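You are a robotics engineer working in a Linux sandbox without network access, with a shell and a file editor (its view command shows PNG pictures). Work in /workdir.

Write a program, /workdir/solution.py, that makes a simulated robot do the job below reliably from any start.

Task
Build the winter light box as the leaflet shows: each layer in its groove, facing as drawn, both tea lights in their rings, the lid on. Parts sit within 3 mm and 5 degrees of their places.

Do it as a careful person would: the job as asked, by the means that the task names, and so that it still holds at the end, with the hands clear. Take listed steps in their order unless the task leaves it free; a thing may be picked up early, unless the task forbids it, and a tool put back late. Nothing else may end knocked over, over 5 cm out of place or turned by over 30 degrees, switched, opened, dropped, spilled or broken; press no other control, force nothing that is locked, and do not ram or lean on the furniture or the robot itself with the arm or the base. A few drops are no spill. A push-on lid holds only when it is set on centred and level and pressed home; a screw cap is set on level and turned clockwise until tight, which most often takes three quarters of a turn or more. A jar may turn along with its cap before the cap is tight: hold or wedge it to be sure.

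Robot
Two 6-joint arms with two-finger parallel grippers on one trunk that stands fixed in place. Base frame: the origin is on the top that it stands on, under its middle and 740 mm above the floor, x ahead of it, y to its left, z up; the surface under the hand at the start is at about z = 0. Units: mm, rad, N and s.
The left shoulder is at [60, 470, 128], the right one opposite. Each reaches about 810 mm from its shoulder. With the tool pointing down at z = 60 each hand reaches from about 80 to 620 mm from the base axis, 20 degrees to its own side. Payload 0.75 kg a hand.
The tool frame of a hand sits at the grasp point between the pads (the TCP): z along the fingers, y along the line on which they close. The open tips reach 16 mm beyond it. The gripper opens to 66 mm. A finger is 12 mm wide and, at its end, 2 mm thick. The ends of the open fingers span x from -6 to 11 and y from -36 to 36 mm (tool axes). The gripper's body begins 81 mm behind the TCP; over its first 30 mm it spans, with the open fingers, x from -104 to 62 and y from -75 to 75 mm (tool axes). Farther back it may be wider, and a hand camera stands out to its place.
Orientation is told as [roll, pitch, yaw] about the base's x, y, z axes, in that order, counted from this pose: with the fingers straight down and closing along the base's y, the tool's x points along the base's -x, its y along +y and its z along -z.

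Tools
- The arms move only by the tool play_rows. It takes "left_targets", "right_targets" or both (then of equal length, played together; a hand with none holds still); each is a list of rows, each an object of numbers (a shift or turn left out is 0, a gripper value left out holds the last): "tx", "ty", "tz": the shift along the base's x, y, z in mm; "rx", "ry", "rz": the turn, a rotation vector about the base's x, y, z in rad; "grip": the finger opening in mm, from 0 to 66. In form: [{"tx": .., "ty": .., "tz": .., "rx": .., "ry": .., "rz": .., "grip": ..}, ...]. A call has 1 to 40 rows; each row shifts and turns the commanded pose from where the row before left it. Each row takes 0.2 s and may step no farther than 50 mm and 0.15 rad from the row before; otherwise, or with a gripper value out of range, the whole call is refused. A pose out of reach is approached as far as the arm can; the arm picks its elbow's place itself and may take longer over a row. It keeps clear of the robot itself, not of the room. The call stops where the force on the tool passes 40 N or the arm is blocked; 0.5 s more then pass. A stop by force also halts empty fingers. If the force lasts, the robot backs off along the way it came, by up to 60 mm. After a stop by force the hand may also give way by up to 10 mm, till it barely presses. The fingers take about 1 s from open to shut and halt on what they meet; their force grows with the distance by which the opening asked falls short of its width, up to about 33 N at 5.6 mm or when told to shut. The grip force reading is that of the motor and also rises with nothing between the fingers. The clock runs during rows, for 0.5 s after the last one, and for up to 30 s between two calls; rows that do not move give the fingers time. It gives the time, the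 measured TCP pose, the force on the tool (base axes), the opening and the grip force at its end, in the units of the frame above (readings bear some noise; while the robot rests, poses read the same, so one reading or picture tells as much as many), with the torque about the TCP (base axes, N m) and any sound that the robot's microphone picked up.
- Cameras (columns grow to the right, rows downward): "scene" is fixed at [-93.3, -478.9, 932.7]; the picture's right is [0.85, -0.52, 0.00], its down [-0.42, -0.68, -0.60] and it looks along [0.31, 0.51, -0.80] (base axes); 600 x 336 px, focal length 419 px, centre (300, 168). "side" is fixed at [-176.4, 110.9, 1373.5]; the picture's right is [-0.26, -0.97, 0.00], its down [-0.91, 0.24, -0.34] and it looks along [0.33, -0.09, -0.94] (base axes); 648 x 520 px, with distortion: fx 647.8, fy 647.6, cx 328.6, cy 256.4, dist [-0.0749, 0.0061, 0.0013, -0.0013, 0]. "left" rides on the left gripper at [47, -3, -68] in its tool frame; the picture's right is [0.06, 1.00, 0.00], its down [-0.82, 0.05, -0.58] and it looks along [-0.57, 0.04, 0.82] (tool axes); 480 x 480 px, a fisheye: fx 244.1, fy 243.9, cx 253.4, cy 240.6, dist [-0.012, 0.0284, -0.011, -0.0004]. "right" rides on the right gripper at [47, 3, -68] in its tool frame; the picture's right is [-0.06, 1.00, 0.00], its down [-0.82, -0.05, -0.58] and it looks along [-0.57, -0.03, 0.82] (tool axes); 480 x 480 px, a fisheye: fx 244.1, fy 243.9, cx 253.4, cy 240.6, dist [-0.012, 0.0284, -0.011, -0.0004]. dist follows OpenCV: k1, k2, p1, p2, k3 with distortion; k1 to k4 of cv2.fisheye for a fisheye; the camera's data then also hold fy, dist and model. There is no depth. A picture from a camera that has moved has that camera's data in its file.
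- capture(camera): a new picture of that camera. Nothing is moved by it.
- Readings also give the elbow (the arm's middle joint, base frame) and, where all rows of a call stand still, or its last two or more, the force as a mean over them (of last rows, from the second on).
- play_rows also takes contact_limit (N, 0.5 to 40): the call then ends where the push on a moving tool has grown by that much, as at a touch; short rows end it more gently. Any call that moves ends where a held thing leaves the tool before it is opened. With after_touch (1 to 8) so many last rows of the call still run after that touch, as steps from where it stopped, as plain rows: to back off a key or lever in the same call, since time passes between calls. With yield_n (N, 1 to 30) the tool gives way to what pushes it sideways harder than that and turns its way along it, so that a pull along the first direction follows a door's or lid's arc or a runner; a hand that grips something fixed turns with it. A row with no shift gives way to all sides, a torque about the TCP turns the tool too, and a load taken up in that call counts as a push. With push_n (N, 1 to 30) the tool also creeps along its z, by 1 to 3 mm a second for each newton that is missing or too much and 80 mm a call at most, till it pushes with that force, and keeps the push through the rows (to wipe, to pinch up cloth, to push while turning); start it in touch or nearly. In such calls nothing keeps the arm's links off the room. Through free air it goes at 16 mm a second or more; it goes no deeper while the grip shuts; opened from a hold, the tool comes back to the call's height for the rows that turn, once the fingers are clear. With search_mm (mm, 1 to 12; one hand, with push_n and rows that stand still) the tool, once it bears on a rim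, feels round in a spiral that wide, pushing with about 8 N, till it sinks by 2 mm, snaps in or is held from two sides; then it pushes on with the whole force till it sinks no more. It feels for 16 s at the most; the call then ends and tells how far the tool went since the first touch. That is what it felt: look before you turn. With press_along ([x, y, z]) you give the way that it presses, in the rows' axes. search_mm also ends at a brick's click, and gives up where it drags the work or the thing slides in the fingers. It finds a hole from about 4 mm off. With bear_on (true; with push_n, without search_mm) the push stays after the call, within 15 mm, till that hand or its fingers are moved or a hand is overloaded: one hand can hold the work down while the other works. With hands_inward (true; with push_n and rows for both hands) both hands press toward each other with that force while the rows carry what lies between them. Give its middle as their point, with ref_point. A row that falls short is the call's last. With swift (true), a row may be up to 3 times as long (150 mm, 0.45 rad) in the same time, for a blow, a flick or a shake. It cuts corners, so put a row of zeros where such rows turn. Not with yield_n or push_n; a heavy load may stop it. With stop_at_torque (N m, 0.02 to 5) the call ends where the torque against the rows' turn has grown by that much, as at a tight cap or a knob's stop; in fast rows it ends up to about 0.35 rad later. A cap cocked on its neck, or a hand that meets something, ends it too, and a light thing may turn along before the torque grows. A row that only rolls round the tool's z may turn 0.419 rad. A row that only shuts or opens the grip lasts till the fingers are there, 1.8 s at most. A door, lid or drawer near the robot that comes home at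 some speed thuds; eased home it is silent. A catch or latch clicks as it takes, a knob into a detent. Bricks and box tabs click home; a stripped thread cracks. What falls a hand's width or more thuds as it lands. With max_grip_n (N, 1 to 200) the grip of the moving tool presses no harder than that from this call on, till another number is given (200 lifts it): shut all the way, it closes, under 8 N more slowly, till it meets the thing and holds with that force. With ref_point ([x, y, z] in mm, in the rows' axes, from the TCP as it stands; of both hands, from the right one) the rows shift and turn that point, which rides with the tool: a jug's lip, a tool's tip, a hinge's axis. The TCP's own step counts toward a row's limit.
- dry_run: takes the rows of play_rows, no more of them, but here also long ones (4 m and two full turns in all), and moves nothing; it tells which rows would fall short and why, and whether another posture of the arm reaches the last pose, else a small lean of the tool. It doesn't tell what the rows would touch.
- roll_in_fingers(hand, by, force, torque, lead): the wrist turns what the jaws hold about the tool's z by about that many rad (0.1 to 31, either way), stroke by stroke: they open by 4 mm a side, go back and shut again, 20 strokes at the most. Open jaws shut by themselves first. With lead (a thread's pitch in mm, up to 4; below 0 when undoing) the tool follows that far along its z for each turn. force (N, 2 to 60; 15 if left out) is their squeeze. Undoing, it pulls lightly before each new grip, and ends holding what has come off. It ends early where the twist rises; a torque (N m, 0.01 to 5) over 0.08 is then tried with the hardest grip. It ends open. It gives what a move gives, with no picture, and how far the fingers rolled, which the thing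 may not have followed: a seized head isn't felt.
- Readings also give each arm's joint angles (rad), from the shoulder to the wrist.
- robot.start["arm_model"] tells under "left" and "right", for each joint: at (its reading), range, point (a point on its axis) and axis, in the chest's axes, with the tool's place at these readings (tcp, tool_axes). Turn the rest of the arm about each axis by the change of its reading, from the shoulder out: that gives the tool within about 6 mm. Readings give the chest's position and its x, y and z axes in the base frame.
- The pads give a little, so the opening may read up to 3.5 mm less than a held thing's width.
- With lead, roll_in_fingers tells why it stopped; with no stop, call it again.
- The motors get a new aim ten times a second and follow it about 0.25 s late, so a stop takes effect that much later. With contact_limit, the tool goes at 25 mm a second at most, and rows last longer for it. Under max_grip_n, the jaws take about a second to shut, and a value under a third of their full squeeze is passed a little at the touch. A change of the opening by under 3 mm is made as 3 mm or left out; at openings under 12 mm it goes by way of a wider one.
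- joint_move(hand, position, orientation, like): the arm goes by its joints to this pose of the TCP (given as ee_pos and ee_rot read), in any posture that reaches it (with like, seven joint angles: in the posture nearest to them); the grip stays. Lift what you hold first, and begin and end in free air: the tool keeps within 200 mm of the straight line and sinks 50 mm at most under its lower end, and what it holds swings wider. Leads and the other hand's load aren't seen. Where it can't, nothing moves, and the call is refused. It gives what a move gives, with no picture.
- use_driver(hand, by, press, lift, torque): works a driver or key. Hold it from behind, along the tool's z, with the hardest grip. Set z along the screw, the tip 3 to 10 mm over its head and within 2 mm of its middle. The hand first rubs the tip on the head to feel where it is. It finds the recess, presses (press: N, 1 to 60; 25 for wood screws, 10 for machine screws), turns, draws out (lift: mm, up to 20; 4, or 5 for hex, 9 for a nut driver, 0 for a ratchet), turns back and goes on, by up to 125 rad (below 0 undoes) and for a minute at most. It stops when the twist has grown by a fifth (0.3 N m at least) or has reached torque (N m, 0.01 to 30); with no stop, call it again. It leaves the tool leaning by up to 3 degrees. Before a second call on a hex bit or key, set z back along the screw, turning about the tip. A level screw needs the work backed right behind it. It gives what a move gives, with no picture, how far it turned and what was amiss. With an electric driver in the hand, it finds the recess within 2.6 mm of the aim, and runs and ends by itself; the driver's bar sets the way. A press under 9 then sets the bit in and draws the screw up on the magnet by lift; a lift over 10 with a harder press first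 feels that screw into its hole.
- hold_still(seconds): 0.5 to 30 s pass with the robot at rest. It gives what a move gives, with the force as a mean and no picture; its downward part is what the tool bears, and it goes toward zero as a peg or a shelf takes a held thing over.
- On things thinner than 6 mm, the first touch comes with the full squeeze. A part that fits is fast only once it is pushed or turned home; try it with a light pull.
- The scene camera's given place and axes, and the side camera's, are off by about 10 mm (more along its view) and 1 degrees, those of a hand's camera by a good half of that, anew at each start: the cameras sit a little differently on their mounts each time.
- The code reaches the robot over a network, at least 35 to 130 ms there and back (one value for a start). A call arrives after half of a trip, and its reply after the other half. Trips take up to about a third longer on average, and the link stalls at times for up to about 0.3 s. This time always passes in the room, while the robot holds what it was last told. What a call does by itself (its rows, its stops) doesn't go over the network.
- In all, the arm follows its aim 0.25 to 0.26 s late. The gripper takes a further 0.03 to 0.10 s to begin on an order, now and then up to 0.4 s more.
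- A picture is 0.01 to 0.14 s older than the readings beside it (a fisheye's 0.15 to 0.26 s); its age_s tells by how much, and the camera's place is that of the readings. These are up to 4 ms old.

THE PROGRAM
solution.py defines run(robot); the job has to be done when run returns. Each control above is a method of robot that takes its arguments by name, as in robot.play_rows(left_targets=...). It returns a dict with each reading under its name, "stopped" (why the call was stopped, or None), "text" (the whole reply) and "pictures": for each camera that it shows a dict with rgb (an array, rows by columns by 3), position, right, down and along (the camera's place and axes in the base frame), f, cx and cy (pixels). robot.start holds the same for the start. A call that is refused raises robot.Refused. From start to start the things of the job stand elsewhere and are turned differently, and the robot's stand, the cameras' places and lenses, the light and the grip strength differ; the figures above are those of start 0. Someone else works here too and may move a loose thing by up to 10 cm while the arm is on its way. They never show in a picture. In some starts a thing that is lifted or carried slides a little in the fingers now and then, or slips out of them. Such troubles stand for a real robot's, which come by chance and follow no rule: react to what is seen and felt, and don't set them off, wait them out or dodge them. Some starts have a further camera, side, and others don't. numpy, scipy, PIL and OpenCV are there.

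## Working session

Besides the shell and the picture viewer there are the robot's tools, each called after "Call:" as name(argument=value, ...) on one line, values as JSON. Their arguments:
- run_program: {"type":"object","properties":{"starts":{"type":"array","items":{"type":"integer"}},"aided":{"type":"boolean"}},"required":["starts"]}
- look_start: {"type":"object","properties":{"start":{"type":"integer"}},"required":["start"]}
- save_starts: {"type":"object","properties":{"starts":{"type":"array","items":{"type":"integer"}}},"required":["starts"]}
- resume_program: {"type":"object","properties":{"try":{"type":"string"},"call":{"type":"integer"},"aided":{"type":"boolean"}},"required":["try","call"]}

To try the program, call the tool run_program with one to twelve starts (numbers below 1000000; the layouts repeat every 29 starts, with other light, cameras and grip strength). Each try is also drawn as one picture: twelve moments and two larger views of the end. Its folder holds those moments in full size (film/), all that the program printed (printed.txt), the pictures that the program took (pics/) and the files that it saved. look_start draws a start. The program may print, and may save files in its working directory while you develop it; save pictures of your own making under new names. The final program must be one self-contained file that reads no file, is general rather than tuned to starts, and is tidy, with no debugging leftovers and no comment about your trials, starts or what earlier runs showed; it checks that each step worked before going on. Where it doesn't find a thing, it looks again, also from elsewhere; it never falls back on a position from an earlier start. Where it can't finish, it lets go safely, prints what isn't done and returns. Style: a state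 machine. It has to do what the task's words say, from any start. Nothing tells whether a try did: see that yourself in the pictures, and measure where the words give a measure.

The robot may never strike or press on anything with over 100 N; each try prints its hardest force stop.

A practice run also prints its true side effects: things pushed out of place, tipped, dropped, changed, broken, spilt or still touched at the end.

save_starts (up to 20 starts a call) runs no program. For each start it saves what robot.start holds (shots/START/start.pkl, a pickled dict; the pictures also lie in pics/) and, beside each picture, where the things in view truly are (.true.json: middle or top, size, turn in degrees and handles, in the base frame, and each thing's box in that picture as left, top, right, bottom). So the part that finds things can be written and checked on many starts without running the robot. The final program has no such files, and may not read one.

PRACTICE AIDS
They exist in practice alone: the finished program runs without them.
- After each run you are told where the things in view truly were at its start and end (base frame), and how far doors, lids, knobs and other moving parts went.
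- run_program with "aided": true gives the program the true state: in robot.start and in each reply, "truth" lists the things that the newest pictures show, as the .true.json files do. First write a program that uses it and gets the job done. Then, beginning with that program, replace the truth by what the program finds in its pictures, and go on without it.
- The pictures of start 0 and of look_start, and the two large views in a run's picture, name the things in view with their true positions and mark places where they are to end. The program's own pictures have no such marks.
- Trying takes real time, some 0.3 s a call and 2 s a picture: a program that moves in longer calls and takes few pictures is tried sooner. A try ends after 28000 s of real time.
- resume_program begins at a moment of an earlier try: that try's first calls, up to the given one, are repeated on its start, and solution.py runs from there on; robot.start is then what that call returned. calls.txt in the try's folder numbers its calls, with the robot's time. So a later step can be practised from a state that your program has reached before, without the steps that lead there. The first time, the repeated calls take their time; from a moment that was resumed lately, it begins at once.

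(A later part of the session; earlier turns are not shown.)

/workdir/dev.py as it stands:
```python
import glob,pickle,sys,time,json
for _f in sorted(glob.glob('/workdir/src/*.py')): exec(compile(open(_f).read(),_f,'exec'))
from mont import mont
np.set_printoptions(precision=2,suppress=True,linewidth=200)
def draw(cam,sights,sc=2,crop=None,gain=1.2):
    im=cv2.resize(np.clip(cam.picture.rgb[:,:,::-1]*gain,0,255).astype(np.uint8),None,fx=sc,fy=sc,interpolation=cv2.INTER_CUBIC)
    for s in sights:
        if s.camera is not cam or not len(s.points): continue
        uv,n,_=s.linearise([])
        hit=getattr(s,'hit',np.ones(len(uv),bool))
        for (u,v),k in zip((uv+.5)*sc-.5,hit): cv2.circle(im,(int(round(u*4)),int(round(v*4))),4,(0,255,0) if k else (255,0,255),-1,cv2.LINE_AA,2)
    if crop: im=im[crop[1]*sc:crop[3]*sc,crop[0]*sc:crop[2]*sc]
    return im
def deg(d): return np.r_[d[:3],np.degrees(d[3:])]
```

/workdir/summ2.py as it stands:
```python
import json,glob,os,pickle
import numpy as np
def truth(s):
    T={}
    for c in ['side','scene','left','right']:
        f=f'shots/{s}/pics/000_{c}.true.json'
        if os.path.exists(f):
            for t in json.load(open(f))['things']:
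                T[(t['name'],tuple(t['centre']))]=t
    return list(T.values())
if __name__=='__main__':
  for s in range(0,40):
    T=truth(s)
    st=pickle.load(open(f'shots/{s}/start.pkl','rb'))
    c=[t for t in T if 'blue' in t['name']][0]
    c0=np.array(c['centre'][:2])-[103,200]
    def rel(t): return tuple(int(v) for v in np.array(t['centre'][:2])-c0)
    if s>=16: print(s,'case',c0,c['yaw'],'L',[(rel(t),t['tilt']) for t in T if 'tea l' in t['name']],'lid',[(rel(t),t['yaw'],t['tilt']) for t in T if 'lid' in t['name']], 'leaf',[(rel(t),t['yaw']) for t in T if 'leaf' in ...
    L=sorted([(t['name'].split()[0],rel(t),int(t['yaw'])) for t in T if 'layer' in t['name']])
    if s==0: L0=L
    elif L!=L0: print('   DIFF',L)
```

View /workdir/runs/012_start5/film.png

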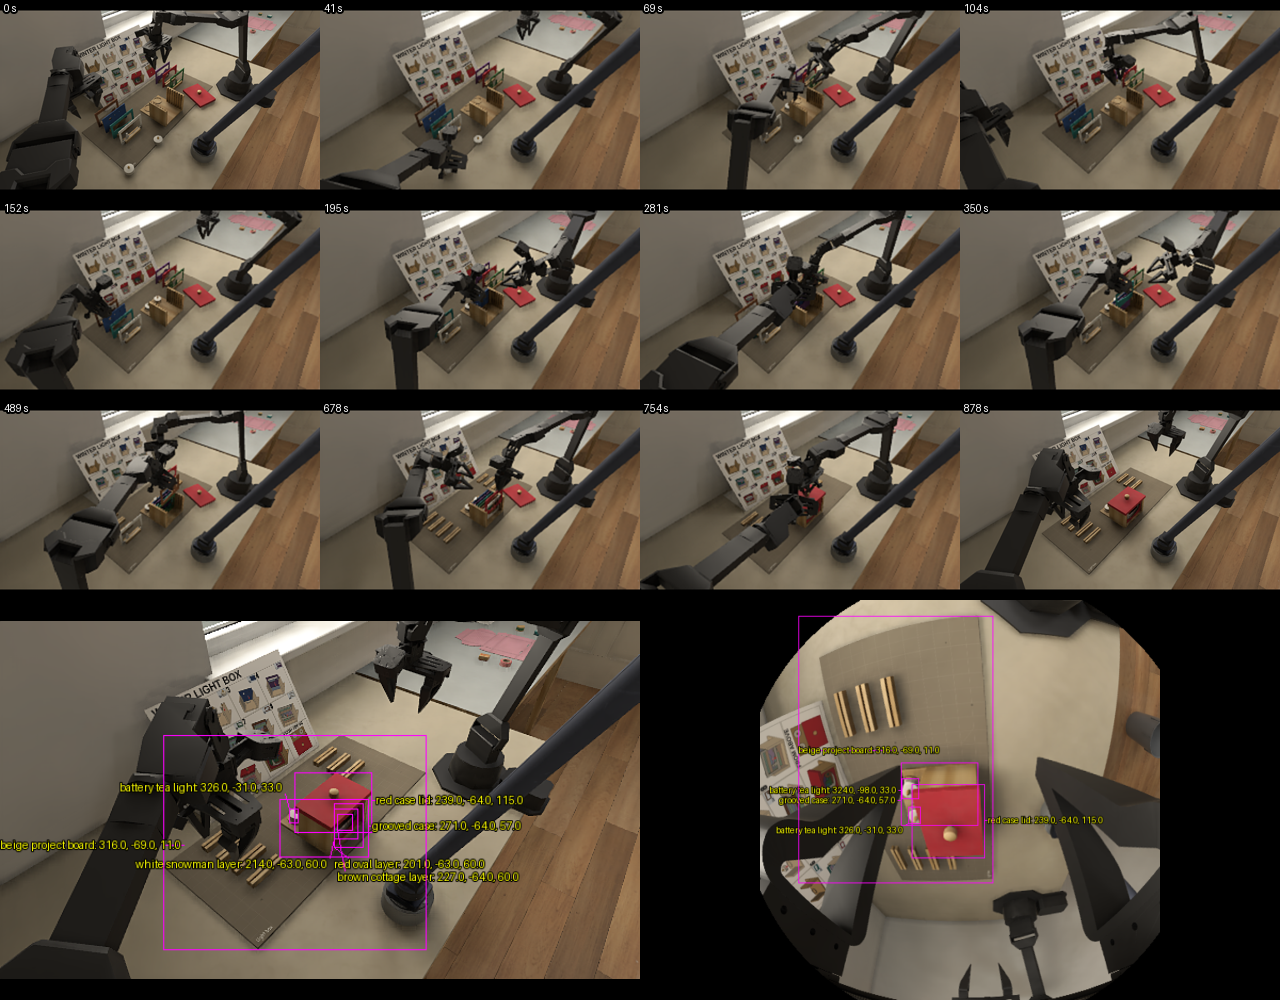

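```bash
cd /workdir && cat runs/012_start5/detail.txt | cut -c1-190 | head -150
```

```text
== survey  call 0 t=0 open [66.0, 66.0]
   look#14 | l 0.1,0.0 k0.78/284 c0.89/271 p0.00/0 | r 0.4,0.1 k0.72/337 c0.91/315 p0.00/0 | c 0.2 -0.1 -0.0
   find left tea light [171.8 244.1   6.3]
   find right tea light [174.2  76.    6.4]
   find blue layer [377.4 129.7  51.9]
   find purple layer [ 435.  -268.4   51.3]
   find teal layer [327.3 129.8  51.4]
   find green layer [ 334.7 -270.3   51.2]
   find brown layer [428.2 130.1  52. ]
   find white layer [278.7 127.4  52. ]
   find red layer [ 386.  -269.3   52.7]
   find lid [ 196.  -281.8    5.6]
== approach left tea light call 14 t=18.1 open [66.0, 65.6]
   look#19 | l 2.2,0.2 k0.90/48 c0.80/82 p0.97/109 | c 0.0 -0.1 0.2 dp 0.5 -0.2 -1.0 1.2 -1.2 0.0
   look#21 | l 0.6,0.1 k0.76/34 c0.89/79 p0.94/116 | c 0.0 -0.4 0.3 dp 0.4 -0.3 -0.2 0.3 -0.0 -0.0
   plan left cost 7.2 seat [54. 34. 14.] tool z [ 0.11 -0.18 -0.98] x [-0.51  0.83 -0.21]
== grasp left tea light call 22 t=39.4 open [53.7, 65.6]
   look#25 | l 0.7,0.1 k0.92/52 c0.76/67 p0.82/94 | c -0.1 -0.5 0.2 dp 0.4 -0.3 -0.7 -0.0 0.2 0.1
== carry left tea light call 25 t=42.8 open [35.7, 65.6]
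   look#28 | l 4.7,0.1 k0.78/68 c0.94/395 p0.89/96 | c 0.2 -1.8 -0.1 dp 0.2 -0.2 -0.2 -0.7 0.1 0.1
   look#32 | l 2.0,0.2 k0.81/36 c0.75/190 p0.83/95 | r 4.1,0.2 k0.48/79 c0.92/386 p0.64/70 | c 1.1 -0.5 -0.2 dp -0.1 0.4 0.3 0.1 0.5 0.0
== align left tea light call 32 t=57.3 open [35.7, 65.6]
   look#35 | l 2.3,0.1 k0.84/31 c0.68/133 p0.91/95 | r 0.7,0.1 k0.57/72 c0.92/359 p0.72/71 | c 0.4 -0.1 -0.1 dp 0.0 0.0 -0.0 -0.2 0.5 0.1
      stage z 7.5 miss [0.1 0.  0.5] OK
== insert left tea light call 35 t=60.2 open [35.7, 65.6]
   look#38 | l 0.8,0.1 k0.90/31 c0.85/85 p0.89/93 | r 0.6,0.1 k0.66/61 c0.88/355 p0.59/66 | c 0.2 -0.1 -0.1 dp 0.3 -0.3 -0.3 -0.7 0.1 0.1
      stage z 0.3 miss [ 1.1 -1.  -0.7] OK
== release left tea light call 38 t=62.6 open [35.7, 65.6]
== check left tea light call 41 t=68.7 open [46.6, 65.6]
   look#43 | l 0.9,0.2 k0.93/54 c0.80/215 p0.90/107 | r 0.7,0.0 k0.62/81 c0.89/394 p0.84/69 | c -0.0 -0.1 -0.0 dp -0.9 -0.2 1.9 1.1 0.7 0.0
   SITS left tea light True [ 0.6 -0.6  0.   0.5  0.2  0.2]
== approach right tea light call 43 t=68.7 open [46.6, 65.6]
   look#49 | r 1.6,0.4 k0.88/41 c1.00/31 p1.00/109 | c -0.0 -1.1 -0.2 dp -0.9 0.4 0.6 1.3 0.4 -0.0
   look#51 | r 0.6,0.1 k0.97/33 c0.16/4 p0.94/124 | c -0.0 -1.1 -0.2 dp 0.2 -0.0 -0.4 0.1 0.1 0.0
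   plan right cost 6.9 seat [ 54. -34.  14.] tool z [-0.21 -0.   -0.98] x [ 0.98  0.02 -0.21]
== grasp right tea light call 53 t=92.5 open [46.6, 53.7]
   look#56 | r 0.6,0.1 k0.86/36 c0.96/28 p0.83/93 | c -0.0 -1.1 -0.1 dp 0.1 -0.2 0.2 0.5 0.0 -0.0
== carry right tea light call 56 t=95.9 open [46.6, 35.7]
   look#59 | r 2.1,0.5 k0.97/152 c0.80/301 p0.79/94 | c -0.4 0.6 -0.0 dp -0.0 -0.1 -0.1 -1.7 1.0 0.0
   look#64 | r 2.9,0.4 k0.94/31 c0.81/266 p0.86/95 | l 1.0,0.8 k0.59/79 c0.78/333 p0.68/69 | c 0.1 -2.1 -0.1 dp -0.0 -0.3 0.3 -0.2 0.3 -0.1
== align right tea light call 64 t=114.3 open [65.6, 35.7]
   look#67 | r 1.6,0.1 k0.56/22 c0.81/233 p0.87/91 | l 0.7,0.1 k0.58/81 c0.82/310 p0.52/63 | c 0.4 -3.1 -0.1 dp 0.1 0.2 -0.1 1.8 -0.4 -0.0
      stage z 7.5 miss [-0.9 -1.3  0.4] 
   look#70 | r 0.3,0.1 k0.48/19 c0.83/237 p0.88/93 | l 0.5,0.1 k0.52/79 c0.83/311 p0.57/67 | c 0.3 -3.5 0.0 dp 0.1 -0.0 0.0 0.1 -0.1 0.0
      stage z 7.5 miss [-0.5  0.3 -1.9] 
   look#73 | r 0.3,0.1 k0.48/20 c0.82/248 p0.87/91 | l 0.7,0.0 k0.51/79 c0.81/312 p0.59/63 | c 0.4 -3.4 -0.0 dp 0.0 0.0 -0.0 0.0 0.3 -0.0
      stage z 7.5 miss [ 0.5 -0.6 -0.6] OK
== insert right tea light call 73 t=122.1 open [65.6, 35.7]
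   look#76 | r 0.7,0.1 k0.16/17 c0.70/263 p0.83/92 | l 0.3,0.1 k0.49/82 c0.76/295 p0.37/63 | c 0.4 -3.4 -0.1 dp -0.0 -0.0 -0.0 -0.0 0.1 -0.0
      stage z 0.3 miss [ 1.  -0.1  2.3] 
   look#79 | r 0.8,0.1 k0.36/17 c0.71/265 p0.87/92 | l 0.2,0.1 k0.49/81 c0.78/292 p0.43/65 | c 0.3 -3.4 0.0 dp -0.0 -0.1 0.1 -0.1 -0.0 0.0
      stage z 0.3 miss [0.3 0.7 0. ] OK
== release right tea light call 79 t=126.3 open [65.6, 35.7]
== check right tea light call 82 t=132.9 open [65.6, 46.6]
   look#84 | r 0.7,0.1 k0.83/54 c0.82/321 p0.94/110 | l 0.5,0.1 k0.62/84 c0.84/300 p0.73/64 | c -0.2 -2.9 -0.2 dp 0.8 1.1 0.3 -0.0 0.4 0.0
   SITS right tea light True [ -0.4   0.3   0.6  -0.4   0.1 104.8]
== approach blue layer call 84 t=132.9 open [65.6, 46.6]
   look#90 | l 3.8,0.6 k0.78/195 c0.77/47 p0.97/130 | c -0.6 -2.3 -0.2 dp 0.2 -0.5 0.5 -0.1 0.6 0.5
   look#92 | l 0.5,0.1 k0.74/179 c0.73/33 p0.97/146 | c -0.4 -1.5 -0.2 dp -0.1 0.3 0.4 -0.1 -0.1 0.0
   plan left cost 5.1 seat [ 7.  0. 60.] tool z [ 0.01 -0.47 -0.88] x [-0.01  0.88 -0.47]
== grasp blue layer call 93 t=154.3 open [31.6, 46.6]
   look#96 | l 1.4,0.1 k0.86/146 c0.81/243 p0.92/125 | c -1.0 -2.2 -0.3 dp 0.2 -0.1 0.5 -0.2 -0.3 -0.1
== carry blue layer call 96 t=159.3 open [2.0, 46.6]
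   look#98 | l 2.0,0.1 k0.95/99 c0.89/412 p0.77/129 | c -0.4 -0.6 -0.2 dp -0.1 2.0 -1.1 2.2 -0.1 -0.1
   look#103 | l 0.7,0.1 k0.96/95 c0.89/406 p0.76/127 | r 2.0,0.5 k0.94/84 c0.94/357 p0.91/152 | c -0.2 -0.5 -0.2 dp 0.1 -0.3 -1.5 0.7 -0.0 -0.0
== align blue layer call 103 t=171.6 open [2.0, 65.6]
   look#106 | l 0.2,0.1 k0.94/97 c0.90/415 p0.77/128 | r 0.3,0.0 k0.95/74 c0.94/353 p0.91/158 | c -0.3 -0.5 -0.2 dp 0.1 0.1 -0.1 -0.0 -0.0 -0.0
      stage z 100.8 miss [ 1.  -1.6 -0.7] [ 0.8 -1.6 -0.3] [ 0.8 -1.4 -0.5] 
   look#109 | l 0.1,0.0 k0.96/94 c0.90/410 p0.75/127 | r 0.2,0.0 k0.93/73 c0.94/354 p0.91/152 | c -0.3 -0.6 -0.2 dp 0.1 -0.0 0.0 0.0 -0.0 -0.1
      stage z 100.8 miss [ 0.5 -0.3 -0.5] [ 0.2 -0.3 -0.4] [ 0.3 -0.3 -0.5] OK
== insert blue layer call 109 t=176.5 open [2.0, 65.6]
   look#112 | l 0.9,0.2 k0.96/89 c0.91/406 p0.72/126 | r 0.4,0.1 k0.95/73 c0.97/346 p0.92/154 | c -0.2 -0.5 -0.3 dp 0.1 0.0 -0.1 0.1 0.0 -0.1
      stage z 91.8 miss [-0.2 -0.4  1.9] [-0.7 -0.4  1.8] [-0.4 -0.5  1.9] OK
   look#115 | l 0.6,0.1 k0.99/88 c0.92/409 p0.71/121 | r 0.8,0.1 k0.91/74 c0.94/345 p0.88/151 | c -0.2 -0.6 -0.2 dp 0.1 -0.0 -0.1 -0.1 0.0 -0.1
      stage z 82.3 miss [ 0.1 -1.3  1.5] [-0.1 -1.3  2.3] [ 0.1 -0.9  1.9] OK
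   look#118 | l 0.6,0.1 k0.97/72 c0.92/390 p0.70/107 | r 0.3,0.0 k0.95/73 c0.93/331 p0.90/130 | c -0.1 0.1 -0.0 dp 0.2 -0.1 -0.0 0.1 -0.2 -0.0
      stage z 63.0 miss [-0.1 -0.  -1.3] [-0.4 -0.  -1.4] [-0.3 -0.1 -1.4] OK
   look#121 | l 0.3,0.1 k1.00/47 c0.89/344 p0.00/0 | r 0.4,0.1 k0.95/73 c0.97/273 p0.00/0 | c -0.2 -0.4 -0.1
      stage z 31.0 miss [-0.4  0.2  1.1] [0.3 0.2 1.1] [0.3 0.2 1.1] OK
   look#124 | l 0.2,0.1 k0.94/33 c0.86/270 p0.00/0 | r 0.6,0.1 k0.83/94 c0.94/270 p0.00/0 | c -0.2 -0.6 -0.1
      stage z 0.5 miss [-0.  -0.8 -0.4] [-0.2 -0.8  0. ] [-0.4 -0.6 -0.2] OK
== release blue layer call 124 t=194.7 open [2.0, 65.6]
== check blue layer call 127 t=201.1 open [7.8, 65.6]
   look#129 | l 0.4,0.1 k1.00/50 c0.88/348 p0.92/83 | r 0.8,0.1 k0.96/94 c0.97/269 p0.96/78 | c -0.3 -0.4 -0.1 dp 0.3 -2.3 -1.1 0.2 -0.1 0.1
   SITS blue layer True [ 0.  -2.  -1.8  0.2 -0.2  0.1]
== approach purple layer call 129 t=201.1 open [7.8, 65.6]
   look#135 | r 1.0,0.5 k0.79/176 c0.80/23 p0.87/153 | c -0.7 -0.4 0.1 dp 1.1 0.7 0.4 0.1 1.1 0.1
   look#137 | r 1.0,0.0 k0.92/165 c0.24/7 p0.92/172 | c -0.9 -0.6 0.1 dp -0.0 0.2 0.4 0.1 -0.2 -0.0
   plan right cost 10.7 seat [-6.  0. 60.] tool z [-0.01  0.47 -0.88] x [ 0.02 -0.88 -0.47]
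== grasp purple layer call 140 t=226.9 open [7.8, 31.6]
   look#143 | r 1.1,0.2 k0.88/108 c0.83/209 p0.95/129 | c -0.8 -0.5 0.1 dp 0.3 -0.8 0.3 -0.2 -0.2 -0.2
   find green layer [ 335.6 -269.4   52. ]
== carry purple layer call 143 t=231.9 open [7.8, 2.0]
   look#146 | r 2.0,0.1 k0.88/122 c0.90/402 p0.88/129 | c -0.2 -0.9 -0.1 dp 0.3 -0.2 -0.1 0.1 -0.1 -0.2
   look#151 | r 0.7,0.1 k0.79/110 c0.90/396 p0.90/129 | l 1.1,0.4 k0.81/57 c0.95/314 p0.81/157 | c -0.0 -1.5 -0.1 dp 0.4 -0.5 -1.6 -0.1 -0.0 -0.3
== align purple layer call 151 t=248.1 open [66.0, 2.0]
   look#154 | r 0.8,0.1 k0.79/110 c0.92/409 p0.87/126 | l 0.6,0.1 k0.86/58 c0.97/309 p0.81/156 | c 0.1 -1.5 -0.1 dp 0.3 0.3 -0.1 -0.0 0.0 -0.2
      stage z 100.8 miss [-1.  -0.7 -1.7] [-0.8 -0.7 -1.3] [-0.7 -0.4 -1.5] OK
== insert purple layer call 154 t=250.7 open [66.0, 2.0]
   look#157 | r 0.2,0.0 k0.77/101 c0.92/398 p0.89/124 | l 0.4,0.1 k0.81/58 c0.95/312 p0.78/151 | c 0.1 -1.4 -0.2 dp 0.6 -0.5 -0.5 0.1 -0.3 -0.3
      stage z 91.8 miss [-0.7 -0.3 -3.4] [-0.1 -0.3 -3.4] [-0.8 -0.3 -3.4] 
   look#160 | r 0.7,0.1 k0.78/104 c0.94/403 p0.86/126 | l 0.5,0.0 k0.83/58 c0.95/302 p0.80/147 | c -0.4 -2.3 -0.5 dp 0.7 0.1 0.3 -0.1 -0.4 -0.3
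      stage z 91.8 miss [-2.  -0.4 -2.2] [ 0.1 -0.3 -1.3] [-1.1  0.1 -1.8] 
   look#163 | r 0.5,0.1 k0.81/106 c0.90/406 p0.88/128 | l 1.0,0.1 k0.83/58 c0.95/305 p0.81/151 | c -0.4 -2.4 -0.5 dp 0.6 0.0 0.2 -0.1 -0.3 -0.3
      stage z 91.8 miss [-0.7  0.5  1.4] [-0.6  0.5  1.5] [-0.4  0.6  1.5] OK
   look#166 | r 0.2,0.1 k0.78/95 c0.92/394 p0.89/123 | l 0.4,0.1 k0.84/58 c0.95/308 p0.77/141 | c -0.4 -2.5 -0.5 dp 0.8 -0.3 -0.3 0.0 -0.5 -0.4
      stage z 82.3 miss [1.  0.4 0.2] [-0.2  0.4  0.1] [0.5 0.3 0.2] OK
   look#169 | r 0.2,0.1 k0.67/67 c0.92/356 p0.84/113 | l 0.5,0.0 k0.79/57 c0.95/302 p0.83/92 | c -0.3 -3.7 -0.8 dp 0.7 -0.1 -0.5 -0.6 -0.3 -0.4
      stage z 63.0 miss [ 0.8 -2.1 -3.2] [ 0.8 -2.1 -1.8] [ 0.9 -1.4 -2.5] 
   look#172 | r 0.4,0.1 k0.61/71 c0.91/357 p0.87/115 | l 0.4,0.0 k0.76/55 c0.96/305 p0.82/102 | c -0.3 -3.6 -0.8 dp 0.7 -0.2 0.4 -0.4 -0.4 -0.5
      stage z 63.0 miss [ 0.4 -1.1 -2. ] [ 0.1 -1.1 -0.4] [ 0.4 -0.2 -1.2] OK
   look#175 | r 0.3,0.1 k0.57/53 c0.92/292 p0.00/0 | l 1.6,0.2 k0.87/85 c0.95/305 p0.00/0 | c -0.4 -0.3 -0.7
      stage z 31.0 miss [ 0.5 -0.9  3.6] [ 0.4 -0.9  2.8] [ 0.1 -1.3  3.2] 
   look#178 | r 0.3,0.1 k0.63/51 c0.93/292 p0.00/0 | l 0.2,0.0 k0.86/85 c0.97/300 p0.00/0 | c -0.8 -0.1 -0.6
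      stage z 31.0 miss [-0.1 -0.9  0.9] [-0.1 -0.9  0.6] [-0.1 -1.1  0.7] OK
   look#181 | r 0.5,0.1 k0.61/33 c0.84/233 p0.00/0 | l 0.3,0.0 k0.82/91 c0.87/311 p0.00/0 | c -1.2 2.4 -0.4
      stage z 0.5 miss [ 1.2 -0.9  1.3] [ 0.5 -0.9  0.4] [ 0.9 -1.3  0.9] OK
== release purple layer call 181 t=278.2 open [66.0, 2.0]
== check purple layer call 184 t=284.7 open [66.0, 7.8]
   look#186 | r 0.9,0.1 k0.60/48 c0.91/302 p0.99/68 | l 0.4,0.1 k0.84/90 c0.94/310 p0.80/50 | c -1.0 2.5 -0.3 dp -0.3 0.2 -0.7 -0.5 -1.3 0.6
   SITS purple layer True [ 0.8  0.2  0.5  0.1 -1.3  0. ]
== approach teal layer call 186 t=284.7 open [66.0, 7.8]
   look#192 | l 2.2,0.6 k0.84/228 c0.76/114 p0.68/128 | c -1.3 2.2 -0.8 dp -0.3 -1.9 -0.3 0.0 0.1 -0.4
   look#194 | l 0.5,0.1 k0.83/230 c0.77/118 p0.68/139 | c -1.3 2.0 -1.0 dp 0.1 -0.9 0.4 -0.2 -1.1 1.2
   plan left cost 10.4 seat [-19.   0.  60.] tool z [ 0.   -0.47 -0.88] x [-0.    0.88 -0.47]
== grasp teal layer call 195 t=304.1 open [32.0, 7.8]
   look#198 | l 1.1,0.5 k0.79/156 c0.79/150 p0.84/130 | c -1.9 1.5 -0.3 dp -0.1 0.2 1.0 -0.5 0.0 -0.2
== carry teal layer call 198 t=309.2 open [2.0, 7.8]
   look#201 | l 1.3,0.1 k0.96/120 c0.87/379 p0.67/130 | c -1.5 3.8 -0.1 dp 0.0 3.0 -0.7 1.9 0.1 0.2
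   look#206 | l 0.7,0.2 k0.96/112 c0.86/374 p0.70/127 | r 0.6,0.2 k0.87/78 c0.98/287 p0.93/151 | c -1.3 3.9 -0.1 dp -0.1 -1.9 0.3 -1.7 0.1 -0.2
== align teal layer call 206 t=324.8 open [2.0, 66.0]
   look#209 | l 0.4,0.1 k0.93/107 c0.88/369 p0.69/127 | r 0.2,0.1 k0.85/73 c0.96/278 p0.93/148 | c -1.3 3.9 -0.1 dp 0.2 0.1 -0.4 -0.1 -0.0 0.0
      stage z 100.8 miss [-0.8  2.2 -3.4] [-0.4  2.2 -4.5] [-0.3  1.6 -4. ] 
   look#212 | l 0.9,0.1 k0.94/109 c0.88/378 p0.70/128 | r 0.2,0.1 k0.87/76 c0.96/282 p0.91/151 | c -1.3 4.0 -0.1 dp 0.0 -0.4 0.8 -0.1 -0.0 -0.1
      stage z 100.8 miss [ 0.8 -1.9  0.8] [ 0.6 -1.9  1.4] [ 0.5 -1.6  1.1] 
   look#215 | l 1.3,0.2 k0.96/111 c0.90/378 p0.68/126 | r 0.1,0.0 k0.85/74 c0.96/282 p0.92/152 | c -1.3 4.0 -0.1 dp 0.1 0.3 -0.5 0.1 0.0 -0.1
      stage z 100.8 miss [-0.7 -0.8  0.1] [-0.7 -0.8  0.6] [-0.6 -0.5  0.4] OK
== insert teal layer call 215 t=332.0 open [2.0, 66.0]
   look#218 | l 0.4,0.1 k0.95/104 c0.87/372 p0.70/122 | r 0.1,0.0 k0.86/73 c0.97/275 p0.94/143 | c -1.3 4.0 -0.1 dp 0.2 0.1 -0.3 0.1 -0.1 -0.0
      stage z 91.8 miss [ 0.2  1.4 -1.8] [ 0.8  1.4 -2.4] [ 0.3  1.1 -2.1] 
   look#221 | l 1.0,0.1 k0.92/106 c0.88/372 p0.70/124 | r 0.2,0.0 k0.85/73 c0.97/266 p0.94/145 | c -1.5 4.5 -0.0 dp 0.2 -0.0 -0.1 -0.1 -0.1 0.0
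      stage z 91.8 miss [-0.2  0.8 -0.3] [-0.1  0.8 -1. ] [-0.1  0.4 -0.6] OK
   look#224 | l 0.3,0.0 k0.95/103 c0.87/372 p0.71/121 | r 0.5,0.1 k0.87/75 c0.97/271 p0.90/140 | c -1.5 4.0 0.1 dp 0.0 0.1 0.1 0.0 0.1 -0.1
      stage z 82.3 miss [ 0.6 -1.3  2.8] [-0.1 -1.3  3.5] [ 0.7 -0.9  3.1] 
   look#227 | l 0.6,0.1 k0.97/103 c0.88/360 p0.76/114 | r 0.0,0.0 k0.82/73 c0.97/270 p0.92/136 | c -1.6 4.0 0.1 dp 0.2 0.0 -0.1 0.2 -0.0 0.1
      stage z 82.3 miss [-0.1  0.6 -3.2] [-0.1  0.6 -3.6] [-0.1  0.4 -3.4] 
   look#230 | l 0.8,0.1 k0.93/101 c0.88/358 p0.78/112 | r 0.2,0.0 k0.82/73 c0.96/268 p0.93/132 | c -2.2 5.7 0.0 dp 0.4 0.0 -0.1 -0.1 -0.3 0.1
      stage z 82.3 miss [-0.2  0.6 -3.1] [ 0.1  0.6 -4. ] [-0.2  0.1 -3.5] 
   look#233 | l 0.5,0.1 k0.98/101 c0.87/366 p0.76/115 | r 0.2,0.0 k0.82/73 c0.97/267 p0.92/133 | c -2.4 5.8 0.0 dp 0.2 -0.1 0.0 -0.1 -0.0 0.1
      stage z 82.3 miss [ 0.6 -0.4 -0.4] [ 0.6 -0.4 -0.4] [ 0.7 -0.4 -0.4] OK
```

```bash
cd /workdir && for s in 5 0; do awk '/== align lid/{p=1} p' runs/012_start$s/detail.txt | grep -v "look#" | cut -c1-150 | head -60; echo ------; done; cat views.py | head -40
```

```text
== align lid call 489 t=739.0 open [66.0, 20.4]
      stage z 13.5 miss [-1.4  1.4 -1. ] [-1.4  1.3 -0.9] [-1.1  1.4 -1. ] [-1.1  1.3 -0.8] 
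      stage z 13.5 miss [ 0.3 -1.8 -1.1] [ 0.3 -2.3 -1.7] [ 1.  -1.8 -2. ] [ 1.  -2.3 -2.7] 
      stage z 13.5 miss [ 2.5 -1.2 -1.4] [ 2.5 -1.4 -1. ] [ 2.8 -1.2 -1.3] [ 2.8 -1.4 -0.9] 
      stage z 13.5 miss [-0.6 -0.1  0.2] [-0.6 -0.6 -0. ] [ 0.2 -0.1  0.2] [ 0.2 -0.6  0. ] OK
== insert lid call 501 t=748.9 open [66.0, 20.4]
      stage z 5.0 miss [0.1 2.1 6.1] [0.1 2.1 5.6] [0.  2.1 5.7] [0.  2.1 5.2] 
Setback in INSERT: the lid has snagged
== recover lid call 504 t=751.6 open [66.0, 20.4]
== align lid call 505 t=754.1 open [66.0, 20.4]
      stage z 13.5 miss [2.  1.2 0.3] [2.  1.3 0.9] [1.9 1.2 0.2] [1.9 1.3 0.8] 
      stage z 13.5 miss [ 1.5  0.7 -0.2] [1.5 0.6 0.4] [1.6 0.7 0.3] [1.6 0.6 0.8] 
      stage z 13.5 miss [ 0.2 -0.8  0.3] [ 0.2 -1.   0.5] [ 0.5 -0.8  0.6] [ 0.5 -1.   0.8] 
      stage z 13.5 miss [-2.9  0.   0.9] [-2.9 -0.1 -0.1] [-2.8  0.   1.1] [-2.8 -0.1  0.1] 
      stage z 13.5 miss [-0.3  1.2  0.1] [-0.3  1.3  0.1] [-0.4  1.2  1.1] [-0.4  1.3  1. ] 
      stage z 13.5 miss [ 1.2 -2.2  0.6] [ 1.2 -2.3  0.8] [ 1.3 -2.2 -0.1] [ 1.3 -2.3  0.1] 
      stage z 13.5 miss [ 1.6 -0.1 -0.1] [ 1.6 -0.2  0.3] [ 1.7 -0.1  0.1] [ 1.7 -0.2  0.4] 
      stage z 13.5 miss [-2.1  1.7  0.3] [-2.1  1.4  0.1] [-1.6  1.7  1.1] [-1.6  1.4  0.8] 
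      stage z 13.5 miss [-2.6  0.6 -0.2] [-2.6  0.3 -0.6] [-2.1  0.6 -0.4] [-2.1  0.3 -0.7] 
      stage z 13.5 miss [-0.3 -0.9 -0.3] [-0.3 -1.  -0.6] [-0.2 -0.9 -1. ] [-0.2 -1.  -1.3] 
      stage z 13.5 miss [-0.2 -0.4 -0.2] [-0.2 -0.3 -0.5] [-0.4 -0.4 -0.3] [-0.4 -0.3 -0.6] OK
== insert lid call 538 t=776.8 open [66.0, 20.4]
      stage z 5.0 miss [ 2.1 -0.3  5.8] [ 1.9  1.2 -1. ] [ 0.1 -0.3  7.1] [-0.2  1.2  0.3] 
Setback in INSERT: the lid has snagged
== recover lid call 541 t=779.5 open [66.0, 20.4]
== align lid call 542 t=782.0 open [66.0, 20.4]
      stage z 13.5 miss [1.2 0.7 2.1] [ 1.2 -0.2  0.8] [2.4 0.6 2.9] [ 2.4 -0.2  1.6] 
      stage z 13.5 miss [0.  0.1 1.4] [0.  0.3 2.5] [-0.2  0.1  2.6] [-0.3  0.3  3.6] 
      stage z 13.5 miss [-1.3 -0.3  1. ] [-1.3 -0.3  1.6] [-1.2 -0.3  2.3] [-1.2 -0.3  2.9] 
      stage z 13.5 miss [-1.4 -0.9  0.7] [-1.4 -1.8  0.7] [-0.1 -0.9  0.8] [-0.1 -1.8  0.7] 
      stage z 13.5 miss [ 0.5  2.1 -1.2] [ 0.5  2.5 -1.2] [ 0.   2.1 -1. ] [ 0.   2.5 -1. ] 
      stage z 13.5 miss [ 1.1  0.3 -0.8] [ 1.1  0.8 -0.8] [ 0.4  0.3 -1.5] [ 0.4  0.8 -1.4] 
      stage z 13.5 miss [ 0.1 -1.3  0.9] [ 0.1 -1.   0.8] [-0.3 -1.3  1.3] [-0.3 -1.   1.2] 
      stage z 13.5 miss [ 0.2 -2.2  0.6] [ 0.2 -2.2  0.5] [ 0.2 -2.2 -0.1] [ 0.2 -2.2 -0.2] 
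      stage z 13.5 miss [ 0.3 -0.5  0.3] [ 0.3 -0.5  0.2] [ 0.4 -0.5 -0.3] [ 0.4 -0.5 -0.4] OK
== insert lid call 569 t=802.5 open [66.0, 20.4]
      stage z 5.0 miss [0.4 1.1 4.6] [0.4 0.9 4.4] [0.7 1.1 3. ] [0.7 0.9 2.8] 
Setback in INSERT: the lid has snagged
== recover lid call 572 t=805.2 open [66.0, 20.4]
== carry lid call 573 t=807.5 open [66.0, 20.4]
== align lid call 582 t=823.7 open [66.0, 20.4]
      stage z 13.5 miss [ 0.5  1.1 -0.3] [ 0.5  0.4 -0.2] [1.5 1.1 0.6] [1.5 0.4 0.7] 
      stage z 13.5 miss [-0.2  0.2 -0.7] [-0.2 -0.1 -0.7] [ 0.3  0.2 -0.4] [ 0.3 -0.1 -0.4] OK
== insert lid call 588 t=828.7 open [66.0, 20.4]
      stage z 5.0 miss [-0.2  1.   5.9] [-0.2  0.8  5.5] [0.1 1.  3.5] [0.1 0.8 3. ] 
Setback in INSERT: the lid has snagged
== recover lid call 591 t=831.3 open [66.0, 20.4]
== align lid call 592 t=833.7 open [66.0, 20.4]
      stage z 13.5 miss [0.4 1.8 1.9] [0.4 2.6 1.5] [-0.7  1.8  2.3] [-0.7  2.6  1.9] 
      stage z 13.5 miss [-0.2  0.2  0.4] [-0.2  0.   0.3] [0.1 0.2 1.3] [0.1 0.  1.2] OK
== insert lid call 598 t=837.8 open [66.0, 20.4]
      stage z 5.0 miss [0.7 0.6 0.8] [0.7 0.6 0.3] [0.7 0.5 2.5] [0.7 0.5 2. ] 
      stage z 5.0 miss [ 1.  -0.4 -1.1] [ 1.  -0.4 -0.8] [ 0.9 -0.4 -1.3] [ 0.9 -0.4 -1. ] OK
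      stage z -0.5 miss [-0.   0.3  1.3] [-0.   0.1  0.7] [0.2 0.3 1.6] [0.2 0.1 1. ] OK
== release lid call 607 t=845.2 open [66.0, 20.4]
== check lid call 610 t=852.0 open [66.0, 40.5]
   SITS lid True [ 0.2 -0.3  0.4 -0.1  0.2 -0.1]
== inspect  call 612 t=852.0 open [66.0, 40.5]
The light box is built.
cpu 145 t 877
------
== align lid call 501 t=778.2 open [66.0, 20.5]
      stage z 13.5 miss [-0.8  1.4  0.3] [-0.8  0.5  0.3] [0.5 1.4 0.1] [0.5 0.5 0.1] 
      stage z 13.5 miss [-0.8  0.9 -0.2] [-0.8  0.8 -0.7] [-0.6  0.9 -0.1] [-0.6  0.8 -0.6] 
      stage z 13.5 miss [-0.9 -0.4  0.3] [-0.9 -0.4 -0.3] [-0.9 -0.4  0.3] [-0.9 -0.4 -0.2] 
      stage z 13.5 miss [ 0.7  0.9 -0.2] [0.7 1.2 0.2] [0.2 0.9 0.4] [0.2 1.2 0.9] 
      stage z 13.5 miss [ 1.2 -0.5  0.1] [ 1.2 -0.4  0.3] [ 1.  -0.5  0.2] [ 1.  -0.4  0.4] 
      stage z 13.5 miss [ 0.6 -0.1  0.2] [0.6 0.  0.3] [ 0.4 -0.1  0.3] [0.4 0.  0.4] OK
== insert lid call 519 t=791.9 open [66.0, 20.5]
      stage z 5.0 miss [-0.6  1.3  3.8] [-0.6  1.1  5.4] [-0.3  1.3  1.8] [-0.3  1.1  3.4] 
Setback in INSERT: the lid has snagged
== recover lid call 522 t=794.6 open [66.0, 20.5]
== align lid call 523 t=797.1 open [66.0, 20.5]
      stage z 13.5 miss [0.2 3.6 2.6] [0.2 2.7 2.5] [1.5 3.6 2.1] [1.5 2.7 2. ] 
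      stage z 13.5 miss [ 0.7  1.1 -0.8] [ 0.7  1.3 -0.5] [ 0.4  1.1 -0.6] [ 0.4  1.3 -0.4] 
      stage z 13.5 miss [ 0.1 -0.8  0.4] [ 0.1 -0.5  0.1] [-0.2 -0.8  1. ] [-0.2 -0.5  0.6] OK
== insert lid call 532 t=803.4 open [66.0, 20.5]
      stage z 5.0 miss [0.1 0.7 1.9] [0.1 0.9 2. ] [-0.2  0.7  2.8] [-0.2  0.9  2.9] 
      stage z 5.0 miss [-0.1 -0.1 -1.2] [-0.1  0.1 -1. ] [-0.4 -0.1 -0.4] [-0.4  0.1 -0.2] OK
      stage z -0.5 miss [-0.4  0.   0.7] [-0.4  0.1  0.6] [-0.4  0.   1. ] [-0.4  0.1  0.9] OK
== release lid call 541 t=810.5 open [66.0, 20.5]
== check lid call 544 t=817.3 open [66.0, 40.3]
   SITS lid True [-0.4  0.   0.3  0.1  0.1  0.1]
== inspect  call 546 t=817.3 open [66.0, 40.3]
The light box is built.
cpu 128 t 842
------
"""views.pkl: for run 11, every lookout picture with its posture, mount and truth-based fit"""
from dev import *
from replay import load,decode
from summ2 import truth
class Stub:
    def __init__(s,start): s.start=start
def arm_at(start,log,name):
    """yields (arm, n) with the arm set to each lookout"""
    stub=Stub(start);arm=Arm(stub,name);arm.partner=arm
    idx=[i for i,(n,k,o) in enumerate(log) if n=='capture' and k['camera']==name]
    seq=iter([log[i-1][2] for i in idx[:2]]);caps=iter(idx[:2])
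    stub.play_rows=lambda **k: next(seq);stub.capture=lambda **k: decode(log[next(caps)][2])
    arm.find_mount()
    return arm,idx[1:]
def set_truth(sc,s):
    T=truth(s);get=lambda n:[t for t in T if n in t['name']]
    c=get('blue')[0]['centre'];sc.kit.T=pose((c[0]-103,c[1]-200,0))
    def put(p,T): p.parent=sc.kit;p.T=inverse(sc.kit.T)@T
    for l in sc.layers: put(l,pose(get(l.colour+' '+{'red':'oval'}.get(l.colour,''))[0]['centre']))
    for l,t in zip(sc.lights,get('tea light')): put(l,pose((*t['centre'][:2],t['centre'][2]-18.5)))
    t=get('case lid')[0];put(sc.lid,flat_pose(*t['centre'][:2],math.radians(t['yaw']+90),t['centre'][2]-18))
STARTS=[0,1,3,4,6,7,8,9,11,12,13,15]
if __name__=='__main__':
  out=[]
  for s in STARTS:
    d,start,log=load(f'11/{s}')
    arms,idxs=zip(*[arm_at(start,log,n) for n in ('left','right')])
    sc=Scene(list(arms));set_truth(sc,s)
    for k in range(4):
        for arm,idx in zip(arms,idxs):
            i=idx[k];[a.read(log[i-1][2]) for a in arms];arm.robot.capture=lambda **kw: decode(log[i][2])
            sc.look([arm]);e=sc.eyes[0]
            sup=support(sc.seen,[sc.kit,sc.case])
            def samp(th,pts):
                keep,uv=in_view(e,th,np.array(pts,float),sc.blockers(arm.hand))
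                return e.picture.lookup(e.picture.smooth,uv[keep])
            C={'median':np.median(e.picture.smooth[:200][e.picture.usable[:200]>0],0)[None]}
            C['board']=samp(sc.kit,[(x,y,6) for x in (-90,-40,175) for y in range(-300,301,30)])
            C['table']=samp(sc.kit,[(x,y,0) for x in (-130,) for y in range(-300,301,30)]+[(x,y,0) for x in range(-100,180,30) for y in (350,-350)])
            C['wood']=samp(sc.case,[(x,y,13.6) for x in range(-70,80,14) for y in range(-50,51,14)]+[(x,y,z) for x in range(-70,10,14) for y in (-70.3,70.3) for z in range(25,100,14)])
```

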